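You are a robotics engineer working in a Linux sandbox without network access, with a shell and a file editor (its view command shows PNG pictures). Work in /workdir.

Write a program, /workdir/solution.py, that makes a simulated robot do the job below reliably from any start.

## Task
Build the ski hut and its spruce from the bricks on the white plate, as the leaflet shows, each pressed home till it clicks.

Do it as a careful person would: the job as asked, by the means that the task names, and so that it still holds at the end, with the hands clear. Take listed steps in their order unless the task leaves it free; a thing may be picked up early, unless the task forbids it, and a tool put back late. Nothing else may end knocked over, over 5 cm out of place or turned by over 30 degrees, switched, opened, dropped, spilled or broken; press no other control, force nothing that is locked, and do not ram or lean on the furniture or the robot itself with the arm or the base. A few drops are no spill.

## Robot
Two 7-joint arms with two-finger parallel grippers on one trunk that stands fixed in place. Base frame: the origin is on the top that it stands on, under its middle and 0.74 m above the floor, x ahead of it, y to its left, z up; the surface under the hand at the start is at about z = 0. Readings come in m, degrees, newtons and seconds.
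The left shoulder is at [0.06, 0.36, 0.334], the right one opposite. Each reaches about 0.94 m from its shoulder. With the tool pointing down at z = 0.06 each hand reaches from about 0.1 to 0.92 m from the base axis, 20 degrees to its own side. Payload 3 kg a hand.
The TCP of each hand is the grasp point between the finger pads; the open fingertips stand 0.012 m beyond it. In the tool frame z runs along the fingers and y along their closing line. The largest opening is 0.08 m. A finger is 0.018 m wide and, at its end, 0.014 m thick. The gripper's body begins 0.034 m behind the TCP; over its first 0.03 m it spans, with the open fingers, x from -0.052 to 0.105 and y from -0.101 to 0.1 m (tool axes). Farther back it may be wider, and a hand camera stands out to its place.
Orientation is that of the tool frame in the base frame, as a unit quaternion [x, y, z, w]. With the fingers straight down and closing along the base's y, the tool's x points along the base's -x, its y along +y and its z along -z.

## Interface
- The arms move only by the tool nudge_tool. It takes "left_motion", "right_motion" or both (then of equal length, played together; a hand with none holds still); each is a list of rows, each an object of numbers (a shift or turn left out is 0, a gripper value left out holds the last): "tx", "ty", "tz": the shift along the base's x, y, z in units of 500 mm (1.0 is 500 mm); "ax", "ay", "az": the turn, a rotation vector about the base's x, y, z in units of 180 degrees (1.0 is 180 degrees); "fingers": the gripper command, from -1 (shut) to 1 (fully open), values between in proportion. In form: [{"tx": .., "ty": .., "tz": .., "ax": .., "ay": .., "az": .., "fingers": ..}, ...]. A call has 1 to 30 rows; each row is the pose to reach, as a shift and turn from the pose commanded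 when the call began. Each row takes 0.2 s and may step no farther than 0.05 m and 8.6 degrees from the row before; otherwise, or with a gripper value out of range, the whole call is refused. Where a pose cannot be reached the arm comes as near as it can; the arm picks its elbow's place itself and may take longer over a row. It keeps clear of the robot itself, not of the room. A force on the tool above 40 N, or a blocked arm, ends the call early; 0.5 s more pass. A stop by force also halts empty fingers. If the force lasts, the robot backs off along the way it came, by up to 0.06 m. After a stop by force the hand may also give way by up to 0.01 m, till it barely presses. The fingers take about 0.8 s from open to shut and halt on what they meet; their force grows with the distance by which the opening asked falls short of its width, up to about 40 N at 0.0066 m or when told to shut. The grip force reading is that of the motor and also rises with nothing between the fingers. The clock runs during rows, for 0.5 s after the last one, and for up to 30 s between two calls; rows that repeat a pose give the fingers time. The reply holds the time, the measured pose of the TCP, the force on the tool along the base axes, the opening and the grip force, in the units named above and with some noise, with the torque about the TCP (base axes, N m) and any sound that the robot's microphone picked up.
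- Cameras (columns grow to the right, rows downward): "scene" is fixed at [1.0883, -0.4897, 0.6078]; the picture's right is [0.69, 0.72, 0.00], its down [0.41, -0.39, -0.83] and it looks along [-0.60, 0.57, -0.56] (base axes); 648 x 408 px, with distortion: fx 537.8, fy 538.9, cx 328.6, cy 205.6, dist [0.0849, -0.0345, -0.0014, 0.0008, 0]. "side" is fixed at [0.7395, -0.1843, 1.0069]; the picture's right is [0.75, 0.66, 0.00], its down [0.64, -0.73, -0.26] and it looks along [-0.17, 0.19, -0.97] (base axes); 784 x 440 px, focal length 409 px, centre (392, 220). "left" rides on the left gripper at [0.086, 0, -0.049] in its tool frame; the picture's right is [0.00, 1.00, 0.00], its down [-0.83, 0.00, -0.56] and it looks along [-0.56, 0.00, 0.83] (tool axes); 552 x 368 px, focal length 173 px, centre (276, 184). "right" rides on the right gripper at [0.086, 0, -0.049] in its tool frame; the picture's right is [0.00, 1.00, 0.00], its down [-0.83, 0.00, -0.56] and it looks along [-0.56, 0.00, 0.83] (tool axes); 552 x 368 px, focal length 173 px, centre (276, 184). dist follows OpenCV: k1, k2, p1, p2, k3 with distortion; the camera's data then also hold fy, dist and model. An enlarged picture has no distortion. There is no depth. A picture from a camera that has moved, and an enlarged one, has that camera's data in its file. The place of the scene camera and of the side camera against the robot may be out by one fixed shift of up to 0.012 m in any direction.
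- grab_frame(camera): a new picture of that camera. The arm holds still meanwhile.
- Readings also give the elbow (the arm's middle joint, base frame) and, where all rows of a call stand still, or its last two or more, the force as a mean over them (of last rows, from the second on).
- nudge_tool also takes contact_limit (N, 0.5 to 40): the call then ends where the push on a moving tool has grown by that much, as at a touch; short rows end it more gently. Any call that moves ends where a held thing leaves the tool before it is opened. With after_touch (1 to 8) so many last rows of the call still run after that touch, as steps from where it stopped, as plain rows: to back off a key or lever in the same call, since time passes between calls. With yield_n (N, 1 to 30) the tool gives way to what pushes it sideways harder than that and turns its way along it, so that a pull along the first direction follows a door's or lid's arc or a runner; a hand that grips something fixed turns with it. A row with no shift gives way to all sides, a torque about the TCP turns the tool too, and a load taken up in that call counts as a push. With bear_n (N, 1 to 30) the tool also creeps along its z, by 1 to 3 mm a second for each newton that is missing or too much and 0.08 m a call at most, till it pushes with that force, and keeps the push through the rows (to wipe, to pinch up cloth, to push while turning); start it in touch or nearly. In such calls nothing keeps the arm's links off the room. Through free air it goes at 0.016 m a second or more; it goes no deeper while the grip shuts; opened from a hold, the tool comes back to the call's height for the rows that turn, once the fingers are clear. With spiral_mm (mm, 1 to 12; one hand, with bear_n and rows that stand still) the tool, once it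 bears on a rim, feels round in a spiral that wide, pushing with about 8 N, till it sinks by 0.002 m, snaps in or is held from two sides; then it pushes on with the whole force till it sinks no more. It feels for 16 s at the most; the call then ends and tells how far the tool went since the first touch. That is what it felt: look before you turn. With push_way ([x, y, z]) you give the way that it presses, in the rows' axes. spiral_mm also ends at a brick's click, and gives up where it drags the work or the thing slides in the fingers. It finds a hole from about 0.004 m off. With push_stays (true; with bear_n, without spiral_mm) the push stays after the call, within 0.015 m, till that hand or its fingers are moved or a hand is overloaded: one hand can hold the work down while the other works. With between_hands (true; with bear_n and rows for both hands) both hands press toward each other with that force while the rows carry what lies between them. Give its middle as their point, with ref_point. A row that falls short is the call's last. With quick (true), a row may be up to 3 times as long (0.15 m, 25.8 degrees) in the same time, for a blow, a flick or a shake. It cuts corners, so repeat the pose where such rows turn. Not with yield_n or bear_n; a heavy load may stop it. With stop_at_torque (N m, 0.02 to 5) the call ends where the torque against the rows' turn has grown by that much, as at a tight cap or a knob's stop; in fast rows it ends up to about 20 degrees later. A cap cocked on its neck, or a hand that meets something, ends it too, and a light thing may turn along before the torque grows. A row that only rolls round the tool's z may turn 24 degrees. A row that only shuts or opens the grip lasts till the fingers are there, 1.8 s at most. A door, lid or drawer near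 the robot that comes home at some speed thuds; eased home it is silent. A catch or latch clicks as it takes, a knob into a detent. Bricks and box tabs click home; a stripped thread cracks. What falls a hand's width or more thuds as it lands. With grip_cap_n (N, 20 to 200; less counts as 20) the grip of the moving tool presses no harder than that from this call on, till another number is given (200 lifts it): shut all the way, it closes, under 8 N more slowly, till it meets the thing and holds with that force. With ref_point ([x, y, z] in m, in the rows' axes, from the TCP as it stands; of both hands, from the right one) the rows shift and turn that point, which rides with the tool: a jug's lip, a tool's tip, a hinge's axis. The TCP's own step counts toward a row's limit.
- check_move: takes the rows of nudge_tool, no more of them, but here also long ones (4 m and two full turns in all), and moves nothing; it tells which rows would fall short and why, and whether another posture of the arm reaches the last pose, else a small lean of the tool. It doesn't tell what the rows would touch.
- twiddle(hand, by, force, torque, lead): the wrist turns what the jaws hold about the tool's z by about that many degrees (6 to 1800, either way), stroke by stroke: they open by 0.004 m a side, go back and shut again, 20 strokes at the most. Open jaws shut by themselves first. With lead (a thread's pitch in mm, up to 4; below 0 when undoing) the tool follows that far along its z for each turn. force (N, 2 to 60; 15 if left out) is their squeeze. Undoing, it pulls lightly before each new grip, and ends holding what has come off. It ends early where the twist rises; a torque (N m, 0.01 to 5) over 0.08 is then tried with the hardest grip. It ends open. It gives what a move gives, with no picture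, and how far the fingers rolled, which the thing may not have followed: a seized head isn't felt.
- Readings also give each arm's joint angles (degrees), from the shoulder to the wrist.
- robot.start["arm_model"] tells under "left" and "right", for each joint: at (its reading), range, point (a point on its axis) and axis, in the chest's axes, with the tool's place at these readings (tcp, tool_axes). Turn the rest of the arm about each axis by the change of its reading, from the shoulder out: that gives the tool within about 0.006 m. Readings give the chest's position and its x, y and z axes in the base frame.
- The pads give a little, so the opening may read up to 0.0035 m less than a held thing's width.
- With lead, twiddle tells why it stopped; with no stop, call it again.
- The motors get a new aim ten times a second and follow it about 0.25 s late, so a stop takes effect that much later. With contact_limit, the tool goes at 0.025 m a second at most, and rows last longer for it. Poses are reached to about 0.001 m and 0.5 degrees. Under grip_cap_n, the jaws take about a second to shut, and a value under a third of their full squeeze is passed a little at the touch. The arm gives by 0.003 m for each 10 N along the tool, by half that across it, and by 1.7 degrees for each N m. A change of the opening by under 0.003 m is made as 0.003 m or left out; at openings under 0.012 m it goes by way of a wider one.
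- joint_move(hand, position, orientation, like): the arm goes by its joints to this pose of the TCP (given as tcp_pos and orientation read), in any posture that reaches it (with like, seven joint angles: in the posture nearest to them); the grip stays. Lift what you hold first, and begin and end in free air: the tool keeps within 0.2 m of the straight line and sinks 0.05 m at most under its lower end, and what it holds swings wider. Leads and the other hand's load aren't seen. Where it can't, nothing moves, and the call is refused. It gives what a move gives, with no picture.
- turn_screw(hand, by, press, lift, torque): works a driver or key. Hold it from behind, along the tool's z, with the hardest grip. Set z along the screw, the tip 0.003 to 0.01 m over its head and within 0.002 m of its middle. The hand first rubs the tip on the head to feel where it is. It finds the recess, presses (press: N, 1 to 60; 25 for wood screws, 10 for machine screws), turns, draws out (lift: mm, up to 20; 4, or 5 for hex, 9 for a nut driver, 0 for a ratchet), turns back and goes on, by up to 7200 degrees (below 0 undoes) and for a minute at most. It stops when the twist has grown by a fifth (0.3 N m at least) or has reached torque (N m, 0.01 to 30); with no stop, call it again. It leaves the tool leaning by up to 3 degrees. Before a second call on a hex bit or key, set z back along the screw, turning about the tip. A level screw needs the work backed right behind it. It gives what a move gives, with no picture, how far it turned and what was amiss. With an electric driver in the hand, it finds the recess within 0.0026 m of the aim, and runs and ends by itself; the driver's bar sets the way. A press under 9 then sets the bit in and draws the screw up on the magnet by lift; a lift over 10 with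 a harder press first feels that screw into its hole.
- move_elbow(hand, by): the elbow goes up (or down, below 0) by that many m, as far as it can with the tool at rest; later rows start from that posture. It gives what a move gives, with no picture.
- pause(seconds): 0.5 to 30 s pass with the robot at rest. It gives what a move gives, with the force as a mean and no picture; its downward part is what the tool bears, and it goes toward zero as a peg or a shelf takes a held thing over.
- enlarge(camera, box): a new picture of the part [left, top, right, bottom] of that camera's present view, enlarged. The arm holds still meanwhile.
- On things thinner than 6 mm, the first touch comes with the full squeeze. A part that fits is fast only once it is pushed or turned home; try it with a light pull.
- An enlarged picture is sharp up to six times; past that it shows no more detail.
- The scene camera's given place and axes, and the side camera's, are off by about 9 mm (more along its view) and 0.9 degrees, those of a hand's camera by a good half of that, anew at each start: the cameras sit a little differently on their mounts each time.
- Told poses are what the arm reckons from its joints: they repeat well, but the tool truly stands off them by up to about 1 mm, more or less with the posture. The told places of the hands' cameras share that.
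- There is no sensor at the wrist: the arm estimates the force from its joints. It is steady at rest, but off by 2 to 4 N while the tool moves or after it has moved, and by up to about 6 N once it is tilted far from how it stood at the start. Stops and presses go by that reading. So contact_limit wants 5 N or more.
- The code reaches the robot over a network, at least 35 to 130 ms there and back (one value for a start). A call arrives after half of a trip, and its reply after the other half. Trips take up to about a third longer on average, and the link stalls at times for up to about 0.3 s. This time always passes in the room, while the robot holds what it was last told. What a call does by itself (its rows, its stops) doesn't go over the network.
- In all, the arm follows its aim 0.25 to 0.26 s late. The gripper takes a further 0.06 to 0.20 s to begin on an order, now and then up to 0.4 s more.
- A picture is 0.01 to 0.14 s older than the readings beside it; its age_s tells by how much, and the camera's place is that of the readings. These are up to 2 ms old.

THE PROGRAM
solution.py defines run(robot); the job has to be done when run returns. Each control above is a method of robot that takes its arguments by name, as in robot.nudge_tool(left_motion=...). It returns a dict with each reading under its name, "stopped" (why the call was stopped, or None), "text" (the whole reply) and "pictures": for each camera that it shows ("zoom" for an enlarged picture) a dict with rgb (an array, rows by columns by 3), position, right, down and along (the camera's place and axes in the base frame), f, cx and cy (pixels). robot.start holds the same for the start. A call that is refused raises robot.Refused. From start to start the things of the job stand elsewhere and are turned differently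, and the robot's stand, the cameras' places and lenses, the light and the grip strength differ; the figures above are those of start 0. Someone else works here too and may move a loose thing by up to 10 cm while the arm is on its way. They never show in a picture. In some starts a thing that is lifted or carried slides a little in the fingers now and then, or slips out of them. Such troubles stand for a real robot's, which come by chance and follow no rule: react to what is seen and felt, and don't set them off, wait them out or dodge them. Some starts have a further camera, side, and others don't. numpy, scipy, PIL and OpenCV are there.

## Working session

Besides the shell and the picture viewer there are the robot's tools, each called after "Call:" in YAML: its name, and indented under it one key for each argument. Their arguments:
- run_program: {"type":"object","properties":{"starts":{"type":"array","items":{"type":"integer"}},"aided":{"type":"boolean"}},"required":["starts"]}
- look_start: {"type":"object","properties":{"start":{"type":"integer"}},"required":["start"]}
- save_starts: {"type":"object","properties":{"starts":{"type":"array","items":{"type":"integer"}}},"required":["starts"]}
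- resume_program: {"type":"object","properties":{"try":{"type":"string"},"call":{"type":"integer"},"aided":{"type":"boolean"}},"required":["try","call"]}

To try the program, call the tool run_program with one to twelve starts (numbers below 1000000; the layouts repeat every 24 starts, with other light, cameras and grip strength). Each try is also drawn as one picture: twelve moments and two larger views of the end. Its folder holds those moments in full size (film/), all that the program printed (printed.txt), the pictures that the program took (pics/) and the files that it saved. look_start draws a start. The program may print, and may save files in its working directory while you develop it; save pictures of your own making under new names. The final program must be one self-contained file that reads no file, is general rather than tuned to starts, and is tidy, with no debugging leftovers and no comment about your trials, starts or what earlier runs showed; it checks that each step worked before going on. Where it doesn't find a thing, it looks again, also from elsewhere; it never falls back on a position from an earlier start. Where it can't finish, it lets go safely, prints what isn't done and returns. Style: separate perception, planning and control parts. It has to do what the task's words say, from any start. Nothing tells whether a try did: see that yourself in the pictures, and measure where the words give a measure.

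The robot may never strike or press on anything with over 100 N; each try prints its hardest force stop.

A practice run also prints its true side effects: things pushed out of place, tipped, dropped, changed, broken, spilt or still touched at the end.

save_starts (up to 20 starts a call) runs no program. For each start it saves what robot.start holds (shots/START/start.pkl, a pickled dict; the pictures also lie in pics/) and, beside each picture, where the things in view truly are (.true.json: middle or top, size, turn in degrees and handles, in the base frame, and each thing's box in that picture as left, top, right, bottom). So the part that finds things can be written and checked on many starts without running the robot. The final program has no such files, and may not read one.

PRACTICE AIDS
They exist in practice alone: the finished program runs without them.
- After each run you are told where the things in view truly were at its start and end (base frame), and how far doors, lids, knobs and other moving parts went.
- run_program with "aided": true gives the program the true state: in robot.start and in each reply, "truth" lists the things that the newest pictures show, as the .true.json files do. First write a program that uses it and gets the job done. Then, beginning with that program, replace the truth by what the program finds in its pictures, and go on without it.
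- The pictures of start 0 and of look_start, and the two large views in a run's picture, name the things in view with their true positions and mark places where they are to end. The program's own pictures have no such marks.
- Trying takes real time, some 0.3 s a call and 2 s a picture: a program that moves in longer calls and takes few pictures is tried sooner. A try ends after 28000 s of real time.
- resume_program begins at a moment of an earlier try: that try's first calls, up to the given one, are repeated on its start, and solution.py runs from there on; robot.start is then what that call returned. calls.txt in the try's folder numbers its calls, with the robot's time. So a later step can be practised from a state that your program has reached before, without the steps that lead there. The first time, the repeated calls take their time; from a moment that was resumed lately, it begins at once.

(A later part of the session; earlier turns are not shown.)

```bash
cd /workdir && cat src/a_head.py src/b_parts.py src/c1_view.py
```

```text
"""Builds the ski hut and its spruce on the white plate, brick by brick, as the leaflet shows.

Perception fits wire models of the bricks to the hand cameras' pictures, planning chooses arms,
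grasps and paths that keep clear of the room, and control carries them out and checks each step.
Lengths are in metres, angles in radians; poses are 4x4 matrices in the base frame.
"""
import copy
import itertools
import math
import re
from dataclasses import dataclass

import cv2
import numpy as np
from scipy import ndimage
from scipy.optimize import least_squares
from scipy.spatial.transform import Rotation

MM = 0.001
DEG = math.pi / 180


# ======================================================================================
# Geometry
# ======================================================================================

def pose(position=(0, 0, 0), rotvec=(0, 0, 0)):
    matrix = np.eye(4)
    matrix[:3, :3] = cv2.Rodrigues(np.array(rotvec, float))[0]
    matrix[:3, 3] = position
    return matrix


def flat_pose(x, y, yaw, z=0.0):
    return pose((x, y, z), (0, 0, yaw))


def invert(matrix):
    result = np.eye(4)
    result[:3, :3] = matrix[:3, :3].T
    result[:3, 3] = -matrix[:3, :3].T @ matrix[:3, 3]
    return result


def apply(matrix, points):
    return np.asarray(points, float) @ matrix[:3, :3].T + matrix[:3, 3]


def rotvec_of(matrix):
    return Rotation.from_matrix(matrix[..., :3, :3]).as_rotvec()


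def yaw_of(matrix):
    return math.atan2(matrix[1, 0], matrix[0, 0])


def levelled(matrix, z=0.0):
    return flat_pose(*matrix[:2, 3], yaw_of(matrix), z)


def gap(a, b):
    """Distance and angle between two poses."""
    return np.linalg.norm(a[:3, 3] - b[:3, 3]), np.linalg.norm(rotvec_of(invert(a) @ b))


def shifted(matrix, shift):
    return pose(shift) @ matrix


def raised(matrix, height):
    return shifted(matrix, (0, 0, height))


def unit(vectors):
    vectors = np.asarray(vectors, float)
    return vectors / np.maximum(np.linalg.norm(vectors, axis=-1, keepdims=True), 1e-12)


def grid(*axes):
    return np.stack(np.meshgrid(*axes, indexing="ij"), -1).reshape(-1, len(axes))


FINGERS_DOWN = pose(rotvec=(0, math.pi, 0))


@dataclass
class Box:
    """A block given by the pose of its middle and its half sizes."""
    pose: np.ndarray
    half: np.ndarray

    @classmethod
    def between(cls, low, high, frame=np.eye(4)):
        low, high = np.array(low, float), np.array(high, float)
        return cls(frame @ pose((low + high) / 2), (high - low) / 2)

    def moved(self, frame):
        return Box(frame @ self.pose, self.half)

    def distance(self, points):
        """Signed distance of the points from the block."""
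        excess = np.abs((points - self.pose[:3, 3]) @ self.pose[:3, :3]) - self.half
        return np.linalg.norm(np.maximum(excess, 0), axis=-1) + np.minimum(excess.max(-1), 0)

    def hides(self, eye, points):
        """Whether the block lies between the eye and each of the points."""
        start = (eye - self.pose[:3, 3]) @ self.pose[:3, :3]
        way = (points - eye) @ self.pose[:3, :3]
        way = np.where(np.abs(way) < 1e-12, 1e-12, way)
        a, b = (-self.half - start) / way, (self.half - start) / way
        enter, leave = np.minimum(a, b).max(-1), np.maximum(a, b).min(-1)
        return (enter < leave) & (enter < 1) & (leave > 0)

    def corners(self):
        return apply(self.pose, grid(*[(-h, h) for h in self.half]))


class Post(Box):
    """The upright cylinder that fills a block."""

    def distance(self, points):
        local = points - self.pose[:3, 3]
        excess = np.stack([np.hypot(local[..., 0], local[..., 1]), np.abs(local[..., 2])], -1) - self.half[1:]
        return np.linalg.norm(np.maximum(excess, 0), axis=-1) + np.minimum(excess.max(-1), 0)


# ======================================================================================
# The bricks and the leaflet's steps
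# ======================================================================================

PITCH = 16 * MM
BRICK_HEIGHT, PLATE_HEIGHT, LIP_HEIGHT = 19.2 * MM, 6.4 * MM, 7.0 * MM
STUD_HEIGHT, STUD_RADIUS, STUD_BORE = 4.1 * MM, 4.65 * MM, 2.82 * MM
PLAY = 0.25 * MM            # by how much a brick's wall stands inside its grid cell
SKIN = 0.2 * MM             # how deep a line of sight must cut into a solid to be blocked


class Shape:
    """A kind of brick. Its frame sits in the middle of its underside; a slope falls toward +x."""

    def __init__(self, name, length, width, height, turns):
        self.name, self.height, self.turns = name, height, turns
        self.half = np.array([length, width]) * PITCH / 2 - PLAY
        self.block = Box.between((*-self.half, 0), (*self.half, height))
        self.bulk = Box.between((*-self.half, 0), (*self.half, height + STUD_HEIGHT))
        self.studs = grid((np.arange(length) - (length - 1) / 2) * PITCH,
                          (np.arange(width) - (width - 1) / 2) * PITCH, [height])
        x, y = self.half
        profile = [(-x, 0), (x, 0), (x, height), (-x, height)]
        if name == "slope":
            profile[2:3] = [(x, LIP_HEIGHT), (0, height)]
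            self.studs = self.studs[self.studs[:, 0] < 0]
        sides = list(zip(profile, profile[1:] + profile[:1]))
        self.edges = [((a, s, b), (c, s, d)) for (a, b), (c, d) in sides for s in (-y, y)]
        self.edges += [((a, -y, b), (a, y, b)) for a, b in profile]
        normals = [unit((d - b, 0, a - c)) for (a, b), (c, d) in sides] + [(0, 1, 0), (0, -1, 0)]
        if name == "round":
            rim = np.arange(24) * 15 * DEG
            normals = [(math.cos(a), math.sin(a), 0) for a in rim] + [(0, 0, 1), (0, 0, -1)]
            self.corners = np.array([(x * math.cos(a), x * math.sin(a), z) for a in rim for z in (0, height)])
            self.edges = []
        else:
            self.corners = np.array([(a, s, b) for a, b in profile for s in (-y, y)])
        self.normals = np.array(normals, float)
        self.offsets = (self.corners @ self.normals.T).max(0)
        self.crown = self._crown()

    def _crown(self):
        """Points all over the upper side, studs included: what a hand from above would meet."""
        points = grid(*[np.linspace(-h, h, 2 * round(h / (6 * MM)) + 1) for h in self.half], [self.height])
        if self.name == "slope":
            points[:, 2] -= np.maximum(points[:, 0], 0) / self.half[0] * (self.height - LIP_HEIGHT)
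        if self.name == "round":
            points[:, :2] /= np.maximum(1, np.linalg.norm(points[:, :2], axis=1, keepdims=True) / self.half[0])
        rim = np.array([(1, 0, 0), (0, 1, 0), (-1, 0, 0), (0, -1, 0)]) * STUD_RADIUS + (0, 0, STUD_HEIGHT)
        return np.concatenate([points, (self.studs[:, None] + rim).reshape(-1, 3)])

    def alike(self, frame):
        """The poses in which a brick of this shape looks as it does in `frame`."""
        return [frame @ flat_pose(0, 0, 2 * math.pi * k / self.turns) for k in range(self.turns)]

    def wire(self, eye, spacing):
        """Points on the edges as seen from the eye, their directions, and which are on studs."""
        pieces = [line(a, b, spacing) for a, b in self.edges]
        if self.name == "round":
            pieces += [circle((0, 0, z), self.half[0], spacing) for z in (0, self.height)]
            pieces += flanks((0, 0, 0), self.half[0], self.height, eye, spacing)
        on_body = sum(len(points) for points, _ in pieces)
        rings = [circle((0, 0, z), radius, spacing) for z, radius in
                 ((STUD_HEIGHT, STUD_RADIUS), (STUD_HEIGHT, STUD_BORE), (0, STUD_RADIUS))]
        for stud in self.studs:
            pieces += [(points + stud, ways) for points, ways in rings]
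            pieces += flanks(stud, STUD_RADIUS, STUD_HEIGHT, eye, spacing)
        points, ways = (np.concatenate(column) for column in zip(*pieces))
        return points, ways, np.arange(len(points)) >= on_body

    def hides(self, eye, points):
        """Whether the body or a stud lies between the eye and each point (all in the brick's frame)."""
        way = points - eye
        hidden = np.zeros(len(points), bool)
        near = np.flatnonzero(self.bulk.hides(eye, points))
        way = way[near]
        rate = way @ self.normals.T
        rate = np.where(np.abs(rate) < 1e-12, 1e-12, rate)
        cut = (self.offsets - SKIN - self.normals @ eye) / rate
        enter, leave = np.where(rate < 0, cut, 0).max(1), np.where(rate > 0, cut, 1).min(1)
        blocked = enter < leave
        rise = np.where(np.abs(way[:, 2]) < 1e-12, 1e-12, way[:, 2])
        cuts = (self.height + np.array([[0], [STUD_HEIGHT - SKIN]]) - eye[2]) / rise
        first, last = np.maximum(cuts.min(0), 0), np.minimum(cuts.max(0), 1)
        towards = self.studs[:, :2] - eye[:2]
        square = np.maximum((way[:, :2] ** 2).sum(1), 1e-12)[:, None]
        along = way[:, :2] @ towards.T
        closest = np.clip(along / square, first[:, None], last[:, None])
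        miss = (towards ** 2).sum(1) - 2 * closest * along + closest ** 2 * square
        hidden[near] = blocked | ((first < last) & (miss < (STUD_RADIUS - SKIN) ** 2).any(1))
        return hidden


def line(a, b, spacing):
    a, b = np.array(a, float), np.array(b, float)
    count = max(1, round(np.linalg.norm(b - a) / spacing))
    return a + ((np.arange(count) + 0.5) / count)[:, None] * (b - a), np.tile(unit(b - a), (count, 1))


def circle(centre, radius, spacing):
    count = 4 * max(1, round(math.pi * radius / spacing / 2))
    angles = (np.arange(count) + 0.5) * 2 * math.pi / count
    cos, sin, zero = np.cos(angles), np.sin(angles), np.zeros(count)
    return centre + radius * np.stack([cos, sin, zero], 1), np.stack([-sin, cos, zero], 1)


def flanks(foot, radius, height, eye, spacing):
    """The two outline edges of an upright cylinder."""
    dx, dy = eye[0] - foot[0], eye[1] - foot[1]
    spread = math.acos(min(1.0, radius / max(math.hypot(dx, dy), 1e-9)))
    feet = [np.add(foot, (radius * math.cos(a), radius * math.sin(a), 0))
            for a in (math.atan2(dy, dx) - spread, math.atan2(dy, dx) + spread)]
    return [line(a, a + (0, 0, height), spacing) for a in feet]


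BASE = Shape("base plate", 8, 6, PLATE_HEIGHT, turns=2)
LONG = Shape("2x4", 4, 2, BRICK_HEIGHT, turns=2)
SQUARE = Shape("2x2", 2, 2, BRICK_HEIGHT, turns=4)
SLOPE = Shape("slope", 2, 2, BRICK_HEIGHT, turns=1)
ROUND = Shape("round", 2, 2, BRICK_HEIGHT, turns=4)
FLAT = Shape("flat 2x2", 2, 2, PLATE_HEIGHT, turns=4)
SHAPES = (LONG, SQUARE, SLOPE, ROUND, FLAT)


@dataclass(eq=False)
class Brick:
    shape: Shape
    colour: str
    pose: np.ndarray

    def __str__(self):
        return f"{self.colour} {self.shape.name}"

    def like(self, other):
        return self.shape is other.shape and self.colour == other.colour

    def moved(self, frame):
        return Brick(self.shape, self.colour, frame @ self.pose)

    @property
    def bulk(self):
        return self.shape.bulk.moved(self.pose)


def alone(brick):
    """A model that holds just this brick, in its own frame."""
    return [Brick(brick.shape, brick.colour, np.eye(4))]


def seat(shape, colour, x, y, layer, turn=0):
    """A brick at its place on the plate: x and y in studs from the plate's middle, turn in degrees."""
    return Brick(shape, colour, flat_pose(x * PITCH, y * PITCH, turn * DEG, PLATE_HEIGHT + layer * BRICK_HEIGHT))


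STEPS = {                   # by the leaflet's numbers; step 1 is the plate itself
    2: [seat(LONG, "brown", -2, 1, 0)],
    3: [seat(SQUARE, "brown", -3, -1, 0), seat(SQUARE, "yellow", -1, -1, 0)],
    4: [seat(LONG, "brown", -3, 0, 1, 90), seat(LONG, "brown", -1, 0, 1, 90)],
    5: [seat(SLOPE, "red", -3, 1, 2, 180), seat(SLOPE, "red", -1, 1, 2)],
    6: [seat(SLOPE, "red", -3, -1, 2, 180), seat(SLOPE, "red", -1, -1, 2)],
    7: [seat(FLAT, "white", -2, -1, 3), seat(SQUARE, "grey", -2, 1, 3)],
    8: [seat(ROUND, "brown", 3, 0, 0)],
    9: [seat(LONG, "green", 3, 0, 1, 90)],
    10: [seat(SLOPE, "green", 3, -1, 2, -90), seat(SLOPE, "green", 3, 1, 2, 90)],
    11: [seat(SQUARE, "green", 3, 0, 3)],
}
SEATS = [brick for step in STEPS.values() for brick in step]
PLATE = Brick(BASE, "white", np.eye(4))


# ======================================================================================
# Perception: pictures and the fitting of wire models
# ======================================================================================

def camera_pose(picture):
    """The camera's frame as the robot tells it: x right, y down, z along the view."""
    camera = np.eye(4)
    axes = np.array([picture["right"], picture["down"], picture["along"]], float).T
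    camera[:3, :3] = Rotation.from_matrix(axes).as_matrix()
    camera[:3, 3] = picture["position"]
    return camera


class View:
    """A picture, its pinhole camera, and the blocks of the robot's own hand that screen part of it."""

    def __init__(self, rgb, camera, focal, centre, screens=()):
        self.rgb, self.camera, self.focal, self.centre = rgb, camera, focal, np.array(centre, float)
        self.screens = list(screens)
        self.size = np.array(rgb.shape[1::-1])
        self._tensor = None

    @staticmethod
    def of(picture, correction=np.eye(4), screens=()):
        rgb, focal = np.ascontiguousarray(picture["rgb"], np.uint8), picture["f"]
        centre = np.array([picture["cx"], picture["cy"]]) - 0.5
        if "dist" in picture:
            ideal = np.array([[focal, 0, centre[0]], [0, focal, centre[1]], [0, 0, 1]])
            real = ideal.copy()
            real[1, 1] = picture.get("fy", focal)
            rgb = cv2.undistort(rgb, real, np.array(picture["dist"], float), None, ideal)
        return View(rgb, camera_pose(picture) @ correction, focal, centre, screens)

    @property
    def eye(self):
        return self.camera[:3, 3]

    def project(self, points):
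        local = (np.asarray(points) - self.eye) @ self.camera[:3, :3]
        return self.centre + self.focal * local[..., :2] / np.maximum(local[..., 2:], 1e-4)

    def shows(self, points, border=2):
        pixels = self.project(points)
        return ((pixels >= border) & (pixels <= self.size - 1 - border)).all(-1)

    def pixel_size(self, point):
        """How wide a pixel is at that point."""
        return (point - self.eye) @ self.camera[:3, 2] / self.focal

    def flatten(self, corner, across, down, size):
        """The picture laid onto a plane, given by its first pixel and the steps to the next ones."""
        lens = np.array([[self.focal, 0, self.centre[0]], [0, self.focal, self.centre[1]], [0, 0, 1]])
        mapping = lens @ self.camera[:3, :3].T @ np.array([across, down, corner - self.eye]).T
        return cv2.warpPerspective(self.rgb, mapping, tuple(int(n) for n in size),
                                   flags=cv2.INTER_LINEAR | cv2.WARP_INVERSE_MAP, borderMode=cv2.BORDER_REPLICATE)

    def from_above(self, middle, half, pixel):
        """The view turned to look straight down, with the level of `middle` at a true scale."""
        count = 2 * np.ceil(np.broadcast_to(half, 2) / pixel).astype(int) + 1
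        corner = middle + np.array([-(count[0] // 2), count[1] // 2, 0]) * pixel
        rgb = self.flatten(corner, (pixel, 0, 0), (0, -pixel, 0), count)
        centre = (self.eye - corner)[:2] * (1, -1) / pixel
        return View(rgb, pose(self.eye, (math.pi, 0, 0)), (self.eye[2] - middle[2]) / pixel, centre)

    def on_level(self, pixels, level):
        pixels = np.asarray(pixels, float)
        rays = np.concatenate([(pixels - self.centre) / self.focal, np.ones(pixels.shape[:-1] + (1,))], -1)
        rays = rays @ self.camera[:3, :3].T
        return self.eye + rays * (level - self.eye[2]) / rays[..., 2:]

    @property
    def tensor(self):
        """Products of the colour gradients (xx, xy, yy), in units of the picture's grain."""
        if self._tensor is None:
            image = cv2.GaussianBlur(self.rgb.astype(np.float32), (0, 0), 0.8)
            gx, gy = (cv2.Scharr(image, -1, dx, 1 - dx, scale=1 / 32) for dx in (1, 0))
            tensor = np.stack([(gx * gx).sum(2), (gx * gy).sum(2), (gy * gy).sum(2)], 2)
            grain = np.percentile((tensor[..., 0] + tensor[..., 2])[::3, ::3], 35)
            self._tensor = tensor / np.float32(np.clip(grain, 0.4, 6.0))
        return self._tensor


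def edge_strength(tensor, normal):
    """How strongly the colour changes along the normals, and how strongly across them."""
    nx, ny = normal[..., 0], normal[..., 1]
    through = np.maximum(tensor[..., 0] * nx * nx + 2 * tensor[..., 1] * nx * ny + tensor[..., 2] * ny * ny, 0)
    return np.sqrt(through), np.sqrt(np.maximum(tensor[..., 0] + tensor[..., 2] - through, 0))


def edge_credit(through, across):
    """0 to 1: how clearly there is an edge that runs the expected way."""
    excess = np.maximum(through - 1.5 * across - 1.0, 0)
    return excess / (excess + 2.5)


@dataclass
class Wire:
    """Sample points of a model's visible edges, in the model's frame."""
    points: np.ndarray
    ways: np.ndarray
    on_stud: np.ndarray
    in_sight: float = 1.0       # the share of the edges that face the eye which the picture shows

    @staticmethod
    def of(model, frame, view, screens=(), spacing=1.6 * MM):
        """`model` is a list of bricks in `frame`; `screens` are bricks or blocks that may hide it."""
        eye = apply(invert(frame), view.eye)
        pieces = []
        for brick in model:
            points, ways, on_stud = brick.shape.wire(apply(invert(brick.pose), eye), spacing)
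            pieces.append((apply(brick.pose, points), ways @ brick.pose[:3, :3].T, on_stud))
        wire = Wire(*(np.concatenate(column) for column in zip(*pieces)))
        wire = wire.only(np.abs((unit(wire.points - eye) * wire.ways).sum(1)) < 0.94).behind(model, eye)
        facing = len(wire.points)
        wire = wire.only(view.shows(apply(frame, wire.points), border=4))
        wire = wire.behind([screen.moved(invert(frame)) for screen in [*screens, *view.screens]], eye)
        wire.in_sight = len(wire.points) / max(facing, 1)
        return wire

    def only(self, chosen):
        return Wire(self.points[chosen], self.ways[chosen], self.on_stud[chosen])

    def behind(self, screens, eye):
        """What is left to see behind the screens."""
        wire = self
        for screen in screens:
            wire = wire.only(~hides(screen, eye, wire.points))
        return wire

    def draw(self, frame, view):
        """Where the points fall in the view, and the edges' normals there."""
        pixels = view.project(apply(frame, self.points))
        along = unit(view.project(apply(frame, self.points + 0.1 * MM * self.ways)) - pixels)
        return pixels, along[:, ::-1] * (1, -1)


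def hides(screen, eye, points):
    if isinstance(screen, Box):
        return screen.hides(eye, points)
    inward = invert(screen.pose)
    return screen.shape.hides(apply(inward, eye), apply(inward, points))


def nearest_edges(view, pixels, normals, reach):
    """For each pixel, the offset along its normal to the likeliest edge, and that edge's credit."""
    span = int(math.ceil(reach)) + 1
    steps = np.arange(-span, span + 1)
    spots = (pixels[:, None] + normals[:, None] * steps[:, None]).astype(np.float32)
    through, across = edge_strength(cv2.remap(view.tensor, spots, None, cv2.INTER_LINEAR), normals[:, None])
    before, here, after = through[:, :-2], through[:, 1:-1], through[:, 2:]
    credit = edge_credit(here, across[:, 1:-1]) * ((here >= before) & (here > after))
    offset = steps[1:-1] + 0.5 * (after - before) / np.maximum(2 * here - before - after, 1e-6)
    best = (credit * here ** 0.3 * np.exp(-np.minimum((offset / reach) ** 2, 9))).argmax(1)
    rows = np.arange(len(pixels))
    return np.clip(offset[rows, best], -span, span), credit[rows, best]


def pixel_slopes(view, points, normals):
    """How far each point's picture moves along its normal as the point moves in space."""
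    local = (points - view.eye) @ view.camera[:3, :3]
    depth = local[:, 2:]
    slopes = np.hstack([normals, -(normals * local[:, :2]).sum(1, keepdims=True) / depth])
    return (slopes * view.focal / depth) @ view.camera[:3, :3].T


@dataclass
class Fit:
    pose: np.ndarray
    wire: Wire
    support: np.ndarray         # for each point of the wire, 0 to 1: how well the picture bears it out

    def share(self, chosen=slice(None)):
        return float(self.support[chosen].mean()) if self.support[chosen].size else 0.0

    @property
    def quality(self):
        """0 to 1: how well studs and body are borne out; with few points in sight, either counts for less."""
        groups = self.wire.on_stud, ~self.wire.on_stud
        weights = [min(group.sum(), 20) for group in groups]
        return sum(weight * self.share(group) for weight, group in zip(weights, groups)) / max(sum(weights), 20)


ON_TABLE = np.array([1.0, 1.0, 1.5 * MM, 0.2 * DEG, 0.2 * DEG, 9.0])


def refine(view, model, start, screens=(), freedom=ON_TABLE, reaches=(1.6, 1.2, 0.8, 0.6, 0.45, 0.35), axes=np.eye(3)):
    """Moves the model from `start` onto the picture's edges.

    `freedom` is the spread that its shifts along and turns about `axes` may have; `reaches` are
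    the distances in mm within which edges are sought, round by round.
    """
    frame, moved = start.copy(), np.zeros(6)
    scale = view.pixel_size(start[:3, 3])
    for turn, reach in enumerate(reaches):
        if turn in (0, 3):
            wire = Wire.of(model, frame, view, screens, spacing=max(1.6 * MM, 3 * scale))
            if len(wire.points) < 12:
                return Fit(frame, wire, np.zeros(len(wire.points)))
        reach = max(reach * MM / scale, 1.3)
        pixels, normals = wire.draw(frame, view)
        offset, credit = nearest_edges(view, pixels, normals, reach)
        points = apply(frame, wire.points)
        slopes = pixel_slopes(view, points, normals)
        slopes = np.hstack([slopes @ axes, np.cross(points - frame[:3, 3], slopes) @ axes])
        step = np.zeros(6)
        for _ in range(4):
            weight = 0.3 * credit / (1 + ((offset - slopes @ step) / (0.45 * reach)) ** 2) ** 2
            step = np.linalg.solve(slopes.T @ (slopes * weight[:, None]) + np.diag(freedom ** -2),
                                   slopes.T @ (weight * offset) - moved * freedom ** -2)
        moved += step
        frame[:3, 3] += axes @ step[:3]
        frame[:3, :3] = pose(rotvec=axes @ step[3:])[:3, :3] @ frame[:3, :3]
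    return Fit(frame, wire, support_of(view, wire, frame))


def support_of(view, wire, frame):
    if not len(wire.points):
        return np.zeros(0)
    tolerance = max(0.45 * MM / view.pixel_size(frame[:3, 3]), 1.2)
    offset, credit = nearest_edges(view, *wire.draw(frame, view), tolerance)
    return np.minimum(1.6 * credit, 1) * np.exp(-(offset / tolerance) ** 4)


class EdgeMaps:
    """A view's edges, sorted by direction and spread a little, for trying many places at once."""
    BINS = 12

    def __init__(self, view, spread=1.0):
        self.view = view
        angles = np.arange(self.BINS) * math.pi / self.BINS
        self.maps = []
        for angle in angles:
            normal = np.array([math.cos(angle), math.sin(angle)], np.float32)
            credit = cv2.GaussianBlur(edge_credit(*edge_strength(view.tensor, normal)), (0, 0), spread)
            self.maps.append(credit - 0.6 * cv2.blur(credit, (9, 9)))

    def best_shift(self, wire, frame, reach):
        """The shift of the wire's picture, within `reach` pixels, that meets most edges, and its score."""
        pixels, normals = wire.draw(frame, self.view)
        bins = np.rint(np.arctan2(normals[:, 1], normals[:, 0]) * self.BINS / math.pi).astype(int) % self.BINS
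        corner = np.rint(pixels).astype(int) - reach
        inside = ((corner >= 0) & (corner + 2 * reach < self.view.size)).all(1)
        scores = np.zeros((2, 2 * reach + 1, 2 * reach + 1), np.float32)
        for (x, y), direction, group in zip(corner[inside], bins[inside], wire.on_stud[inside].astype(int)):
            scores[group] += self.maps[direction][y:y + 2 * reach + 1, x:x + 2 * reach + 1]
        counts = np.maximum(np.bincount(wire.on_stud, minlength=2), 20)
        total = scores[0] / counts[0] + scores[1] / counts[1]
        y, x = np.unravel_index(total.argmax(), total.shape)
        return np.array([x - reach, y - reach]), float(total[y, x])


def search(view, model, guesses, reach, screens=(), pixel=0.7 * MM, keep=1):
    """Slides each guessed pose over the level by up to `reach`; gives the best as (score, pose)."""
    corners = np.concatenate([brick.bulk.moved(guess).corners() for brick in model for guess in guesses])
    middle = (corners.min(0) + corners.max(0)) / 2
    if view.eye[2] < corners[:, 2].max() + 5 * MM:
        middle[2] = corners[:, 2].min()
    shadow = view.on_level(view.project(corners), middle[2])
    half = np.minimum(np.abs(shadow - middle).max(0)[:2], 0.16) + reach + 4 * MM
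    maps = EdgeMaps(view.from_above(middle, half, pixel))
    found = []
    for guess in guesses:
        wire = Wire.of(model, guess, view, screens, spacing=3 * MM)
        shift, score = maps.best_shift(wire, guess, int(reach / pixel))
        found.append((score, shifted(guess, (shift[0] * pixel, -shift[1] * pixel, 0))))
    return sorted(found, key=lambda entry: -entry[0])[:keep]
```

```bash
cd /workdir && cat src/c2_room.py src/c3_bricks.py src/d_kin.py
```

```text
# ======================================================================================
# Perception: what stands in the way
# ======================================================================================

AREA = ((-0.15, -0.75), (1.25, 0.85))       # the part of the base plane that is searched
LEAFLET_SIZE, LEAFLET_LEAN = (0.42, 0.297), 30 * DEG
LEAFLET_PRINT = """
.####.......................
.####.......................
.+..++.+..#+.++#+.+.#++..+#.
..+++.............+.....+...
..+....##..+#+...###...+#...
.++++..++...+#+..+#+...##...
..+++..+++...++..++++..+++..
............................
+...+++.+.#+...#+...+##...#.
.++.....+....+....+.........
.+#+...++...++...+++#+.++#+.
.###...##...###+.####.+###+.
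.++++..+++..++++.+++#..++#+.
...+..........+....++.......
....+#....+........+++......
..+.#....+##+......###+##...
.++++...+#####.....###+##...
.####+..+#####.....#+#+##...
.++++.....++#......#+#+##...
...+........+......++++++...
"""


def outline(view, solids, grow=0):
    """A mask of the pixels that the bricks or blocks cover."""
    mask = np.zeros(view.rgb.shape[:2], np.uint8)
    for solid in solids:
        if isinstance(solid, Box):
            corners = surface_points([solid], 0.1)
        else:
            corners = apply(solid.pose, np.vstack([solid.shape.corners, solid.shape.crown]))
        corners = corners[(corners - view.eye) @ view.camera[:3, 2] > 0.01]
        if len(corners) > 2:
            cv2.fillConvexPoly(mask, cv2.convexHull(np.rint(view.project(corners)).astype(np.int32)), 1)
    return cv2.dilate(mask, np.ones((2 * grow + 1,) * 2, np.uint8)) > 0


def stack_levels(views, layers, levels, cell):
    """Lays one value picture per view onto each level; gives the sums as (level, x, y)."""
    xs, ys = (np.arange(low, high, cell) for low, high in zip(*AREA))
    volume = np.zeros((len(levels), len(xs), len(ys)), np.float32)
    for view, layer in zip(views, layers):
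        for k, level in enumerate(levels):
            pixels = view.project(grid(xs, ys, [level])).reshape(len(xs), len(ys), 2).astype(np.float32)
            volume[k] += cv2.remap(layer.astype(np.float32), pixels.clip(-9, 9999), None, cv2.INTER_LINEAR)
    return volume


def find_leaflet(views):
    """The pose of the middle of the leaflet's foot (y points behind it), found by the pattern of its print."""
    cell = 7.5 * MM
    ink = np.array([[{".": 0, "+": 0.5, "#": 1}[c] for c in row] for row in LEAFLET_PRINT.split()])
    weights = (ink - ink.mean()).ravel() / np.abs(ink - ink.mean()).sum()
    rows, columns = ink.shape
    up = (rows - 0.5 - np.arange(rows)) * LEAFLET_SIZE[1] / rows
    sideways = (np.arange(columns) + 0.5 - columns / 2) * LEAFLET_SIZE[0] / columns
    spots = grid(up * math.sin(LEAFLET_LEAN), sideways)[:, ::-1]
    spot_level = np.repeat(np.arange(rows), columns)
    layers = []
    for view in views:
        bright = cv2.GaussianBlur(view.rgb.min(2).astype(np.float32), (0, 0), 1.5) + 5
        paper = cv2.morphologyEx(bright, cv2.MORPH_CLOSE, np.ones((35, 35), np.uint8))
        pale = cv2.blur(view.rgb.min(2) / (view.rgb.max(2) + 1.0), (25, 25)) > 0.62
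        dark = np.minimum(1 - bright / paper, 0.6)
        layers.append((dark - cv2.blur(dark, (45, 45))) * pale * ~outline(view, view.screens, 3))
    volume = stack_levels(views, layers, 0.005 + up * math.cos(LEAFLET_LEAN), cell)
    pad = int(0.3 / cell)
    padded, (nx, ny) = np.pad(volume, ((0, 0), (pad, pad), (pad, pad))), volume.shape[1:]

    def turned(yaw):
        return spots @ flat_pose(0, 0, yaw)[:2, :2].T / cell

    def coarse(yaw):
        scores = np.zeros((nx, ny), np.float32)
        for (i, j), k, weight in zip(np.rint(turned(yaw)).astype(int) + pad, spot_level, weights):
            scores += np.float32(weight) * padded[k, i:i + nx, j:j + ny]
        return scores.max(), *np.unravel_index(scores.argmax(), scores.shape), yaw

    def fine(i, j, yaw):
        return weights @ ndimage.map_coordinates(volume, [spot_level, *(turned(yaw) + (i, j)).T], order=1), i, j, yaw

    best = max(coarse(yaw) for yaw in np.arange(0, 360, 4) * DEG)
    steps = np.linspace(-1, 1, 7)
    _, i, j, yaw = max(fine(*(best[1:] + step)) for step in grid(steps, steps, 3 * DEG * steps))
    return flat_pose(AREA[0][0] + i * cell, AREA[0][1] + j * cell, yaw)


def leaflet_blocks(foot):
    """The leaning sheet and the stand behind it."""
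    (width, length), half = LEAFLET_SIZE, LEAFLET_SIZE[0] / 2 + 5 * MM
    sheet = foot @ pose((0, 0, 5 * MM), (-LEAFLET_LEAN, 0, 0))
    return [Box.between((-half, -3 * MM, -0.01), (half, 0.02, length + 5 * MM), sheet),
            Box.between((-width / 2, 0.1, 0), (width / 2, 0.2, 0.14), foot)]


def find_bins(views, screens):
    """Blocks round whatever stands on the table and is blue from every side."""
    cell, height, flare = 0.008, 0.115, 0.009
    masks, blue = [~outline(view, [*view.screens, *screens], 3) for view in views], []
    for view, mask in zip(views, masks):
        r, g, b = np.moveaxis(view.rgb.astype(np.float32), 2, 0)
        found = cv2.morphologyEx(np.uint8((b > 1.7 * r + 8) & (b > 1.15 * g)), cv2.MORPH_OPEN, np.ones((3, 3), np.uint8))
        found = cv2.morphologyEx(found, cv2.MORPH_CLOSE, np.ones((9, 9), np.uint8))
        for contour in cv2.findContours(found, cv2.RETR_EXTERNAL, cv2.CHAIN_APPROX_SIMPLE)[0]:
            cv2.fillConvexPoly(found, cv2.convexHull(contour), 1)
        blue.append(found * mask)
    votes, seen = (stack_levels(views, layers, (0.005, 0.05, 0.09), cell) for layers in (blue, masks))
    labels, count = ndimage.label((votes >= 0.7 * seen - 0.05).all(0) & (votes.sum(0) > 3.5))
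    blocks = []
    for label in range(1, count + 1):
        cells = np.argwhere(labels == label)
        if len(cells) >= 30:
            middle, size, angle = cv2.minAreaRect((cells * cell + AREA[0]).astype(np.float32))
            blocks.append(Box(flat_pose(*middle, angle * DEG, height / 2), np.array([*size, height]) / 2 + (flare, flare, 0)))
    return blocks


# ======================================================================================
# Perception: finding and naming the bricks
# ======================================================================================

KINDS = {(seat.shape, seat.colour) for seat in SEATS}
TRUSTED, PASSABLE = 0.58, 0.4       # the least quality of a fit that names a brick, and of one that follows a known one


def log_colour(rgb):
    """Brightness, redness and blueness, on a scale where a change of the light is a shift."""
    r, g, b = np.moveaxis(np.log(np.asarray(rgb, np.float32) + 6), -1, 0)
    return np.stack([(r + g + b) / 3, r - g, b - g], -1)


class TableMap:
    """A wide picture laid onto the table: where something lies that hasn't the wood's colour."""
    CELL = 2.5 * MM

    def __init__(self, view, screens):
        middle, half = np.array([*view.eye[:2], 0.01]), min(0.55, 1.45 * view.eye[2] + 0.05)
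        self.view = view.from_above(middle, half, self.CELL)
        free = np.repeat(np.uint8(255) * ~outline(view, [*screens, *view.screens], grow=2)[..., None], 3, 2)
        free[[0, -1]] = free[:, [0, -1]] = 0
        self.seen = View(free, view.camera, view.focal, view.centre).from_above(middle, half, self.CELL).rgb[..., 0] > 250
        self.colour = log_colour(cv2.GaussianBlur(self.view.rgb, (0, 0), 0.8))
        self.wood = self._wood()
        light, tint = self.colour[..., 0], np.linalg.norm(self.colour[..., 1:] - self.wood[1:], axis=2)
        rough = cv2.blur(np.abs(light - cv2.GaussianBlur(light, (0, 0), 2)), (5, 5))
        wooden = np.float32(self.seen & (tint < 0.085) & (rough < 0.035) & (light < self.wood[0] + 0.55))
        weight = cv2.blur(wooden, (71, 71))
        ground = (cv2.blur(self.colour * wooden[..., None], (71, 71)) + 0.01 * self.wood) / (weight[..., None] + 0.01)
        self.contrast = self.colour - ground
        self.on_table = cv2.blur(wooden, (37, 37)) > 0.33 * np.maximum(cv2.blur(np.float32(self.seen), (37, 37)), 0.4)
        odd = np.hypot(np.linalg.norm(self.contrast[..., 1:], axis=2) / 0.1, np.maximum(self.contrast[..., 0], 0) / 0.5)
        self.odd = self.seen & (odd > 1)

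    def _wood(self):
        """The commonest dull yellow colour."""
        colours = self.colour[self.seen]
        edges = np.arange(-0.6, 0.61, 0.02)
        counts = ndimage.gaussian_filter(np.histogram2d(colours[:, 1], colours[:, 2], (edges, edges))[0], 2)
        expected = np.exp(-((grid(edges[:-1], edges[:-1]) - (0.08, -0.24)) ** 2).sum(1) / 0.15 ** 2 / 2)
        tint = grid(edges[:-1], edges[:-1])[(counts.ravel() * expected).argmax()] + 0.01
        alike = colours[np.linalg.norm(colours[:, 1:] - tint, axis=1) < 0.08]
        return np.median(alike, 0) if len(alike) else np.array([5.0, *tint])

    def is_bare(self, brick, seen=0.9):
        """Whether the map shows at least that share of the brick's place, and nothing but wood there."""
        patch = outline(self.view, [brick])
        return patch.sum() > 60 and self.seen[patch].mean() > seen and self.odd[patch & self.seen].mean() < 0.2

    def explain(self, solids):
        self.odd &= ~outline(self.view, solids, grow=3)

    def spots(self):
        """Yields the middles of unexplained patches that could be bricks, the plainest first."""
        untried, seen = np.uint8(self.on_table), np.maximum(cv2.blur(np.float32(self.seen), (41, 41)), 0.1)
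        while True:
            odd = np.float32(self.odd)
            share = cv2.blur(odd, (11, 11)) - 1.3 * cv2.blur(odd, (41, 41)) / seen
            _, peak, _, pixel = cv2.minMaxLoc(cv2.GaussianBlur(share, (0, 0), 1.5) * untried)
            if peak < 0.3:
                return
            cv2.circle(untried, pixel, 9, 0, -1)
            yield self.view.on_level(pixel, 0.01)

    def assembly_guesses(self, model, frame):
        """Poses within 0.15 m of `frame` where the model's outline covers what isn't wood, the likeliest first."""
        evidence, found = np.where(self.seen, np.float32(self.odd), np.float32(0.4)), []
        rows, columns = np.indices(evidence.shape)
        places = self.view.on_level(np.dstack([columns, rows]), 0.01)
        near = np.linalg.norm(places[..., :2] - frame[:2, 3], axis=2) < 0.15
        window = self.view.from_above(np.array([*frame[:2, 3], 0.01]), 0.13, self.CELL)
        for yaw in np.arange(0, 360, 8) * DEG:
            bricks = [brick.moved(flat_pose(*frame[:2, 3], yaw)) for brick in model]
            inside, around = outline(window, bricks), outline(window, bricks, grow=5)
            template = inside / inside.sum() - 0.7 * (around & ~inside) / (around & ~inside).sum()
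            scores = cv2.filter2D(evidence, -1, np.float32(template)) * near
            found.append((scores.max(), flat_pose(*places.reshape(-1, 3)[scores.argmax(), :2], yaw)))
        guesses = []
        for _, guess in sorted(found, key=lambda entry: -entry[0]):
            if not any(np.all(np.less(gap(guess, other), (0.012, 10 * DEG))) for other in guesses):
                guesses.append(guess)
        return guesses

    def plate_guesses(self):
        """Poses of pale patches with about the plate's size, the likeliest first."""
        pale = self.seen & (self.contrast @ (1 / 0.4, -1 / 0.25, 1 / 0.12) > 0.8)
        pale = cv2.morphologyEx(np.uint8(pale), cv2.MORPH_CLOSE, np.ones((5, 5), np.uint8))
        pale = cv2.morphologyEx(pale, cv2.MORPH_OPEN, cv2.getStructuringElement(cv2.MORPH_ELLIPSE, (17, 17)))
        guesses = []
        for contour in cv2.findContours(pale, cv2.RETR_EXTERNAL, cv2.CHAIN_APPROX_NONE)[0]:
            middle, size, angle = cv2.minAreaRect(contour)
            misfit = np.abs(np.sort(size)[::-1] * self.CELL - 2 * BASE.half).sum()
            if misfit < 0.07:
                yaw = -(angle + (0 if size[0] > size[1] else 90)) * DEG
                guesses.append((misfit, flat_pose(*self.view.on_level(middle, 0.01)[:2], yaw)))
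        return [guess for _, guess in sorted(guesses, key=lambda entry: entry[0])]


def colour_of(view, brick, screens=()):
    """The name of the brick's colour, judged against the wood round it."""
    inside = ndimage.binary_erosion(outline(view, [brick]), iterations=2) & ~outline(view, screens)
    margin = int(0.02 / view.pixel_size(brick.pose[:3, 3]))
    around = outline(view, [brick], margin) & ~outline(view, [brick, *screens], margin // 4)
    if inside.sum() < 20 or around.sum() < 20:
        return None
    colours = log_colour(view.rgb[inside]) - np.median(log_colour(view.rgb[around]), 0)
    vivid = np.linalg.norm(colours[:, 1:] - (-0.08, 0.24), axis=1)
    light, red, blue = np.median(colours[vivid >= np.median(vivid)], 0)
    if red < -0.4:
        return "green"
    if red > 0.75:
        return "red"
    if blue < -0.45:
        return "yellow"
    if red > 0.08:
        return "brown"
    return "white" if brick.shape is FLAT else "grey"


def identify(view, spot, screens=(), shapes=SHAPES, reach=0.016):
    """The upright brick that lies near the spot and in full sight, or None."""
    best, best_quality = None, TRUSTED
    for shape in shapes:
        model = [Brick(shape, "", np.eye(4))]
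        guesses = [flat_pose(*spot[:2], yaw) for yaw in np.arange(0, 360 / shape.turns, 7.5) * DEG]
        for _, guess in search(view, model, guesses, reach + (PITCH if shape is LONG else 0), screens, keep=3):
            fit = refine(view, model, guess, screens)
            quality = fit.quality + (0.04 if shape is LONG else 0)
            if quality > best_quality:
                colour = colour_of(view, Brick(shape, "", fit.pose), screens)
                if (shape, colour) in KINDS:
                    best = Brick(shape, colour, levelled(fit.pose)) if fit.wire.in_sight > 0.8 else None
                    best_quality = quality
    return best


def locate(view, model, guess, reach, swing, screens=(), freedom=ON_TABLE, depths=(0,)):
    """The best fit of the model within `reach` of the guess, turned by `swing` at most, at one of the `depths` behind it."""
    radius = max(np.linalg.norm(brick.bulk.corners()[:, :2], axis=1).max() for brick in model)
    count, away = math.ceil(swing * radius / (2 * MM)), unit(guess[:3, 3] - view.eye)
    guesses = [shifted(guess, depth * away) @ flat_pose(0, 0, yaw)
               for yaw in np.linspace(-swing, swing, 2 * count + 1) for depth in depths]
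    fits = [refine(view, model, start, screens, freedom)
            for _, start in search(view, model, guesses, reach, screens, keep=3)]
    return max(fits, key=lambda fit: fit.quality)


UNCALIBRATED = np.array([1.0, 1.0, 8 * MM, 1.5 * DEG, 1.5 * DEG, 9.0])          # the plate's freedom before a camera is calibrated
RESTING = np.array([1.0, 1.0, 3 * MM, 1.5 * DEG, 1.5 * DEG, 9.0])               # that of a brick on top of studs
IN_HAND = np.array([5 * MM, 1 * MM, 1 * MM, 0.4 * DEG, 2 * DEG, 0.6 * DEG])     # that of a held brick, in the tool frame


def locate_bare_plate(view, guess, swing):
    """The fit of the plate in the picture of a camera whose place is still in doubt, or None."""
    fit = locate(view, [PLATE], guess, 0.016, swing, freedom=UNCALIBRATED, depths=np.arange(-24, 25, 6) * MM)
    for _ in range(2):
        fit = refine(view, [PLATE], fit.pose, freedom=UNCALIBRATED)
    return fit if fit.quality > TRUSTED and is_sound(view, [PLATE], fit) else None


def is_sound(view, model, fit, screens=()):
    """Whether a fit is borne out by the outlines, and wouldn't be clearly better a row of studs away."""
    def outline_support(frame):
        wire = Wire.of(model, frame, view, screens, spacing=3 * MM)
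        return support_of(view, wire, frame)[~wire.on_stud]

    own, *rivals = (outline_support(fit.pose @ pose(step)) for step in grid((0, -PITCH, PITCH), (0, -PITCH, PITCH), [0]))
    evidence = (own - PASSABLE).sum()
    return fit.quality > PASSABLE and evidence > 0 and all((rival - PASSABLE).sum() < 1.2 * evidence + 3 for rival in rivals)


def locate_held(view, tool, load, screens):
    """The best fit of a held brick, given in the tool frame, that may have slid or turned between the pads."""
    model, start = alone(load), tool @ load.pose
    wire, reach = Wire.of(model, start, view, screens, spacing=3 * MM), 0.7 * MM / view.pixel_size(start[:3, 3])
    slides = grid(np.arange(-10, 10.1, 2) * MM, np.arange(-6, 10.1, 2) * MM, np.arange(-24, 25, 4) * DEG)
    frames = [tool @ pose((x, 0, z), (0, pitch, 0)) @ load.pose for x, z, pitch in slides] if len(wire.points) else []
    merits = [nearest_edges(view, *wire.draw(frame, view), reach)[1].mean() for frame in frames]
    starts = [start, *(start @ pose((x, 0, 0)) for x in (-PITCH, PITCH)), *(frames[k] for k in np.argsort(merits)[-6:])]
    fits = [refine(view, model, start, screens, IN_HAND, axes=tool[:3, :3]) for start in starts]
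    return max(fits, key=lambda fit: fit.quality + 0.02 * (fit is fits[0]))


def calibrate(sightings, plate):
    """The error of a hand camera's mount, the plate's pose and the misfit that is left.

    Each sighting is the camera's pose as told, and the plate's pose as seen in the camera's frame.
    """
    corners = grid(*[(-h, h) for h in BASE.half], [PLATE_HEIGHT])

    def misfits(x):
        for camera, seen in sightings:
            a = apply(invert(camera @ pose(x[:3], x[3:6])) @ flat_pose(*x[6:]), corners)
            b = apply(seen, corners)
            yield (a[:, :2] / a[:, 2:] * b[:, 2:] - b[:, :2]).ravel() / (1 + 30 * b[0, 2] ** 2)

    def residuals(x):
        return np.concatenate([x[:3] / (6 * MM), x[3:6] / (0.8 * DEG), *(m / (0.2 * MM) for m in misfits(x))])

    start = [0, 0, 0, 0, 0, 0, *plate[:2, 3], yaw_of(plate)]
    x = least_squares(residuals, start, loss="soft_l1", x_scale=[MM] * 3 + [0.01] * 3 + [MM, MM, 0.01]).x
    return pose(x[:3], x[3:6]), flat_pose(*x[6:]), max(np.abs(m).max() for m in misfits(x))


# ======================================================================================
# Planning: the arms' kinematics and their shape
# ======================================================================================

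TIP = 12 * MM               # how far the fingertips stand beyond the TCP
CAMERA_PLACE = (0.086, 0.0, -0.049)
HAND_BLOCKS = [             # the gripper's body, its front block and the camera, in the tool frame
    Box.between((-0.024, -0.102, -0.060), (0.024, 0.102, -0.035)),
    Box.between((-0.033, -0.104, -0.105), (0.033, 0.104, -0.060)),
    Box.between((-0.053, -0.018, -0.080), (-0.020, 0.018, -0.034)),
    Box.between((0.065, -0.024, -0.085), (0.106, 0.024, -0.034)),
    Box.between((0.020, -0.012, -0.105), (0.085, 0.012, -0.055)),
]


def finger_blocks(opening):
    """The two fingers' tips and shanks, in the tool frame."""
    blocks = []
    for mirror in (np.eye(4), pose(rotvec=(0, 0, math.pi))):
        inner = opening / 2
        blocks.append(Box.between((-0.009, inner, -0.010), (0.009, inner + 0.014, TIP), mirror))
        blocks.append(Box.between((-0.0105, inner + 0.006, -0.036), (0.0105, inner + 0.027, -0.008), mirror))
    return blocks


def surface_points(blocks, spacing):
    """Points on the faces of the blocks."""
    points = []
    for block in blocks:
        lattice = grid(*[np.linspace(-h, h, math.ceil(2 * h / spacing) + 1) for h in block.half])
        points.append(apply(block.pose, lattice[np.isclose(np.abs(lattice), block.half).any(1)]))
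    return np.concatenate(points)


HAND_POINTS = surface_points(HAND_BLOCKS, 0.018)


class Chain:
    """One arm's joints, from the model that the robot gives. All methods work on batches."""

    def __init__(self, model, chest):
        self.rest = np.radians(model["at"])
        self.low, self.high = np.radians(model["range"]).T
        self.points = apply(chest, model["point"])
        self.axes = unit(np.array(model["axis"]) @ chest[:3, :3].T)
        self.tool = np.eye(4)
        self.tool[:3, :3] = Rotation.from_matrix(np.array(model["tool_axes"]).T).as_matrix()
        self.tool[:3, 3] = model["tcp"]
        self.tool = chest @ self.tool
        self.shoulder = self.points[1]
        self.sense = np.sign(self.axes[0, 2])
        self.ball_link, self.ball_centre, self.ball_radius = self._balls()

    def _balls(self):
        """Balls that cover the links at the model's rest posture."""
        shoulder, upper, elbow, wrist, flange = self.points[[1, 2, 3, 4, 6]]
        fore = self.axes[4] * np.sign(self.axes[4] @ (wrist - elbow))
        root = wrist - fore * (fore @ (wrist - elbow))
        side = self.sense * self.axes[5]
        pod = self.tool[:3, :3] @ np.array([-1.0, -self.sense, 0.0]) / math.sqrt(2)
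        ahead = self.tool[:3, 2]
        balls = [(0, shoulder + s * self.axes[1], 0.062) for s in (-0.07, 0, 0.07)]
        balls += [(0, shoulder + s * self.axes[1] - (0, 0, 0.07), 0.056) for s in (-0.035, 0.035)]
        balls += [(1, shoulder + t * (upper - shoulder), 0.065) for t in (0.25, 0.45, 0.65, 0.85)]
        balls += [(2, elbow + s * self.axes[3], 0.062) for s in (-0.055, 0, 0.055)]
        balls += [(3, root + t * fore, 0.063) for t in (0.06, 0.12, 0.18)]
        balls += [(4, wrist - t * fore + s * side, r) for t, s, r in
                  ((0.16, 0.055, 0.045), (0.11, 0.08, 0.038), (0.06, 0.085, 0.042), (0, 0.08, 0.052))]
        balls += [(5, wrist + s * side, 0.056) for s in (-0.005, 0.03)]
        balls += [(5, flange - t * ahead, 0.052) for t in (0.15, 0.11, 0.07)]
        balls += [(6, flange - 0.025 * ahead + t * pod, r) for t, r in ((0, 0.048), (0.06, 0.036))]
        link, centre, radius = zip(*balls)
        return np.array(link), np.array(centre), np.array(radius)

    def _motions(self, joints):
        """How each link has moved from the rest posture: array of (batch, 7, 4, 4)."""
        turns = (np.atleast_2d(joints) - self.rest)[..., None] * self.axes
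        steps = np.zeros(turns.shape[:2] + (4, 4))
        steps[..., :3, :3] = Rotation.from_rotvec(turns.reshape(-1, 3)).as_matrix().reshape(-1, 7, 3, 3)
        steps[..., :3, 3] = self.points - np.einsum("njab,jb->nja", steps[..., :3, :3], self.points)
        steps[..., 3, 3] = 1
        for j in range(1, 7):
            steps[:, j] = steps[:, j - 1] @ steps[:, j]
        return steps

    def forward(self, joints):
        return self._motions(joints)[:, 6] @ self.tool

    def balls(self, joints):
        motions = self._motions(joints)[:, self.ball_link]
        return np.einsum("nkab,kb->nka", motions[..., :3, :3], self.ball_centre) + motions[..., :3, 3]

    def _guess(self, tools):
        """A posture with the arm in one upright plane and the hand turned about as wanted."""
        wrist = tools[:, :3, 3] - 0.207 * tools[:, :3, 2] - self.shoulder
        heading = np.arctan2(wrist[:, 1], wrist[:, 0])
        out = np.hypot(wrist[:, 0], wrist[:, 1]) - 0.088
        span = np.clip(np.hypot(out, wrist[:, 2]), 0.22, 0.70)
        upper, fore = 0.3266, 0.3928
        bend = np.arccos((span ** 2 - upper ** 2 - fore ** 2) / (2 * upper * fore)) + 26.8 * DEG
        lean = (np.arctan2(out, wrist[:, 2]) - 14.6 * DEG
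                - np.arccos((span ** 2 + upper ** 2 - fore ** 2) / (2 * span * upper)))
        turn = np.arctan2(-tools[:, 0, 1], tools[:, 1, 1])
        roll = self.sense * (heading - turn)
        middle = (self.low[6] + self.high[6]) / 2
        roll = (roll - middle + math.pi) % (2 * math.pi) - math.pi + middle
        zero = np.zeros(len(tools))
        return np.stack([self.sense * heading, lean, zero, bend, zero,
                         math.pi - lean - bend, roll], 1)

    def solve(self, tools, seed=None):
        """Joint angles for the tool poses, with the third joint at zero or as in `seed`, and which are sound."""
        tools = np.asarray(tools).reshape(-1, 4, 4)
        joints = self._guess(tools) if seed is None else np.broadcast_to(seed, (len(tools), 7)).copy()
        free = np.array([1, 1, 0, 1, 1, 1, 1])
        for _ in range(14):
            motions = self._motions(joints)
            now = motions[:, 6] @ self.tool
            error = np.hstack([tools[:, :3, 3] - now[:, :3, 3],
                               0.3 * rotvec_of(tools[:, :3, :3] @ now[:, :3, :3].transpose(0, 2, 1))])
            miss = np.linalg.norm(error, axis=1)
            if miss.max() < 0.05 * MM:
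                break
            axes = np.einsum("njab,jb->nja", motions[..., :3, :3], self.axes)
            points = np.einsum("njab,jb->nja", motions[..., :3, :3], self.points) + motions[..., :3, 3]
            slopes = np.concatenate([np.cross(axes, now[:, None, :3, 3] - points), 0.3 * axes], 2) * free[:, None]
            normal = slopes.transpose(0, 2, 1) @ slopes + 2e-5 * np.eye(6)
            step = (slopes @ np.linalg.solve(normal, error[..., None]))[..., 0]
            joints += step / np.maximum(1, np.abs(step).max(1, keepdims=True) / 0.35)
            joints[:, 3] = np.maximum(joints[:, 3], 30 * DEG)
        margin = 5 * DEG
        inside = ((joints > self.low + margin) & (joints < self.high - margin)).all(1)
        return joints, inside & (miss < 0.5 * MM) & (joints[:, 3] > 36 * DEG)


def chest_pose(reading):
    chest = np.eye(4)
    chest[:3, :3] = np.array(reading["chest axes"]).T
    chest[:3, 3] = reading["chest position"]
    return chest
```

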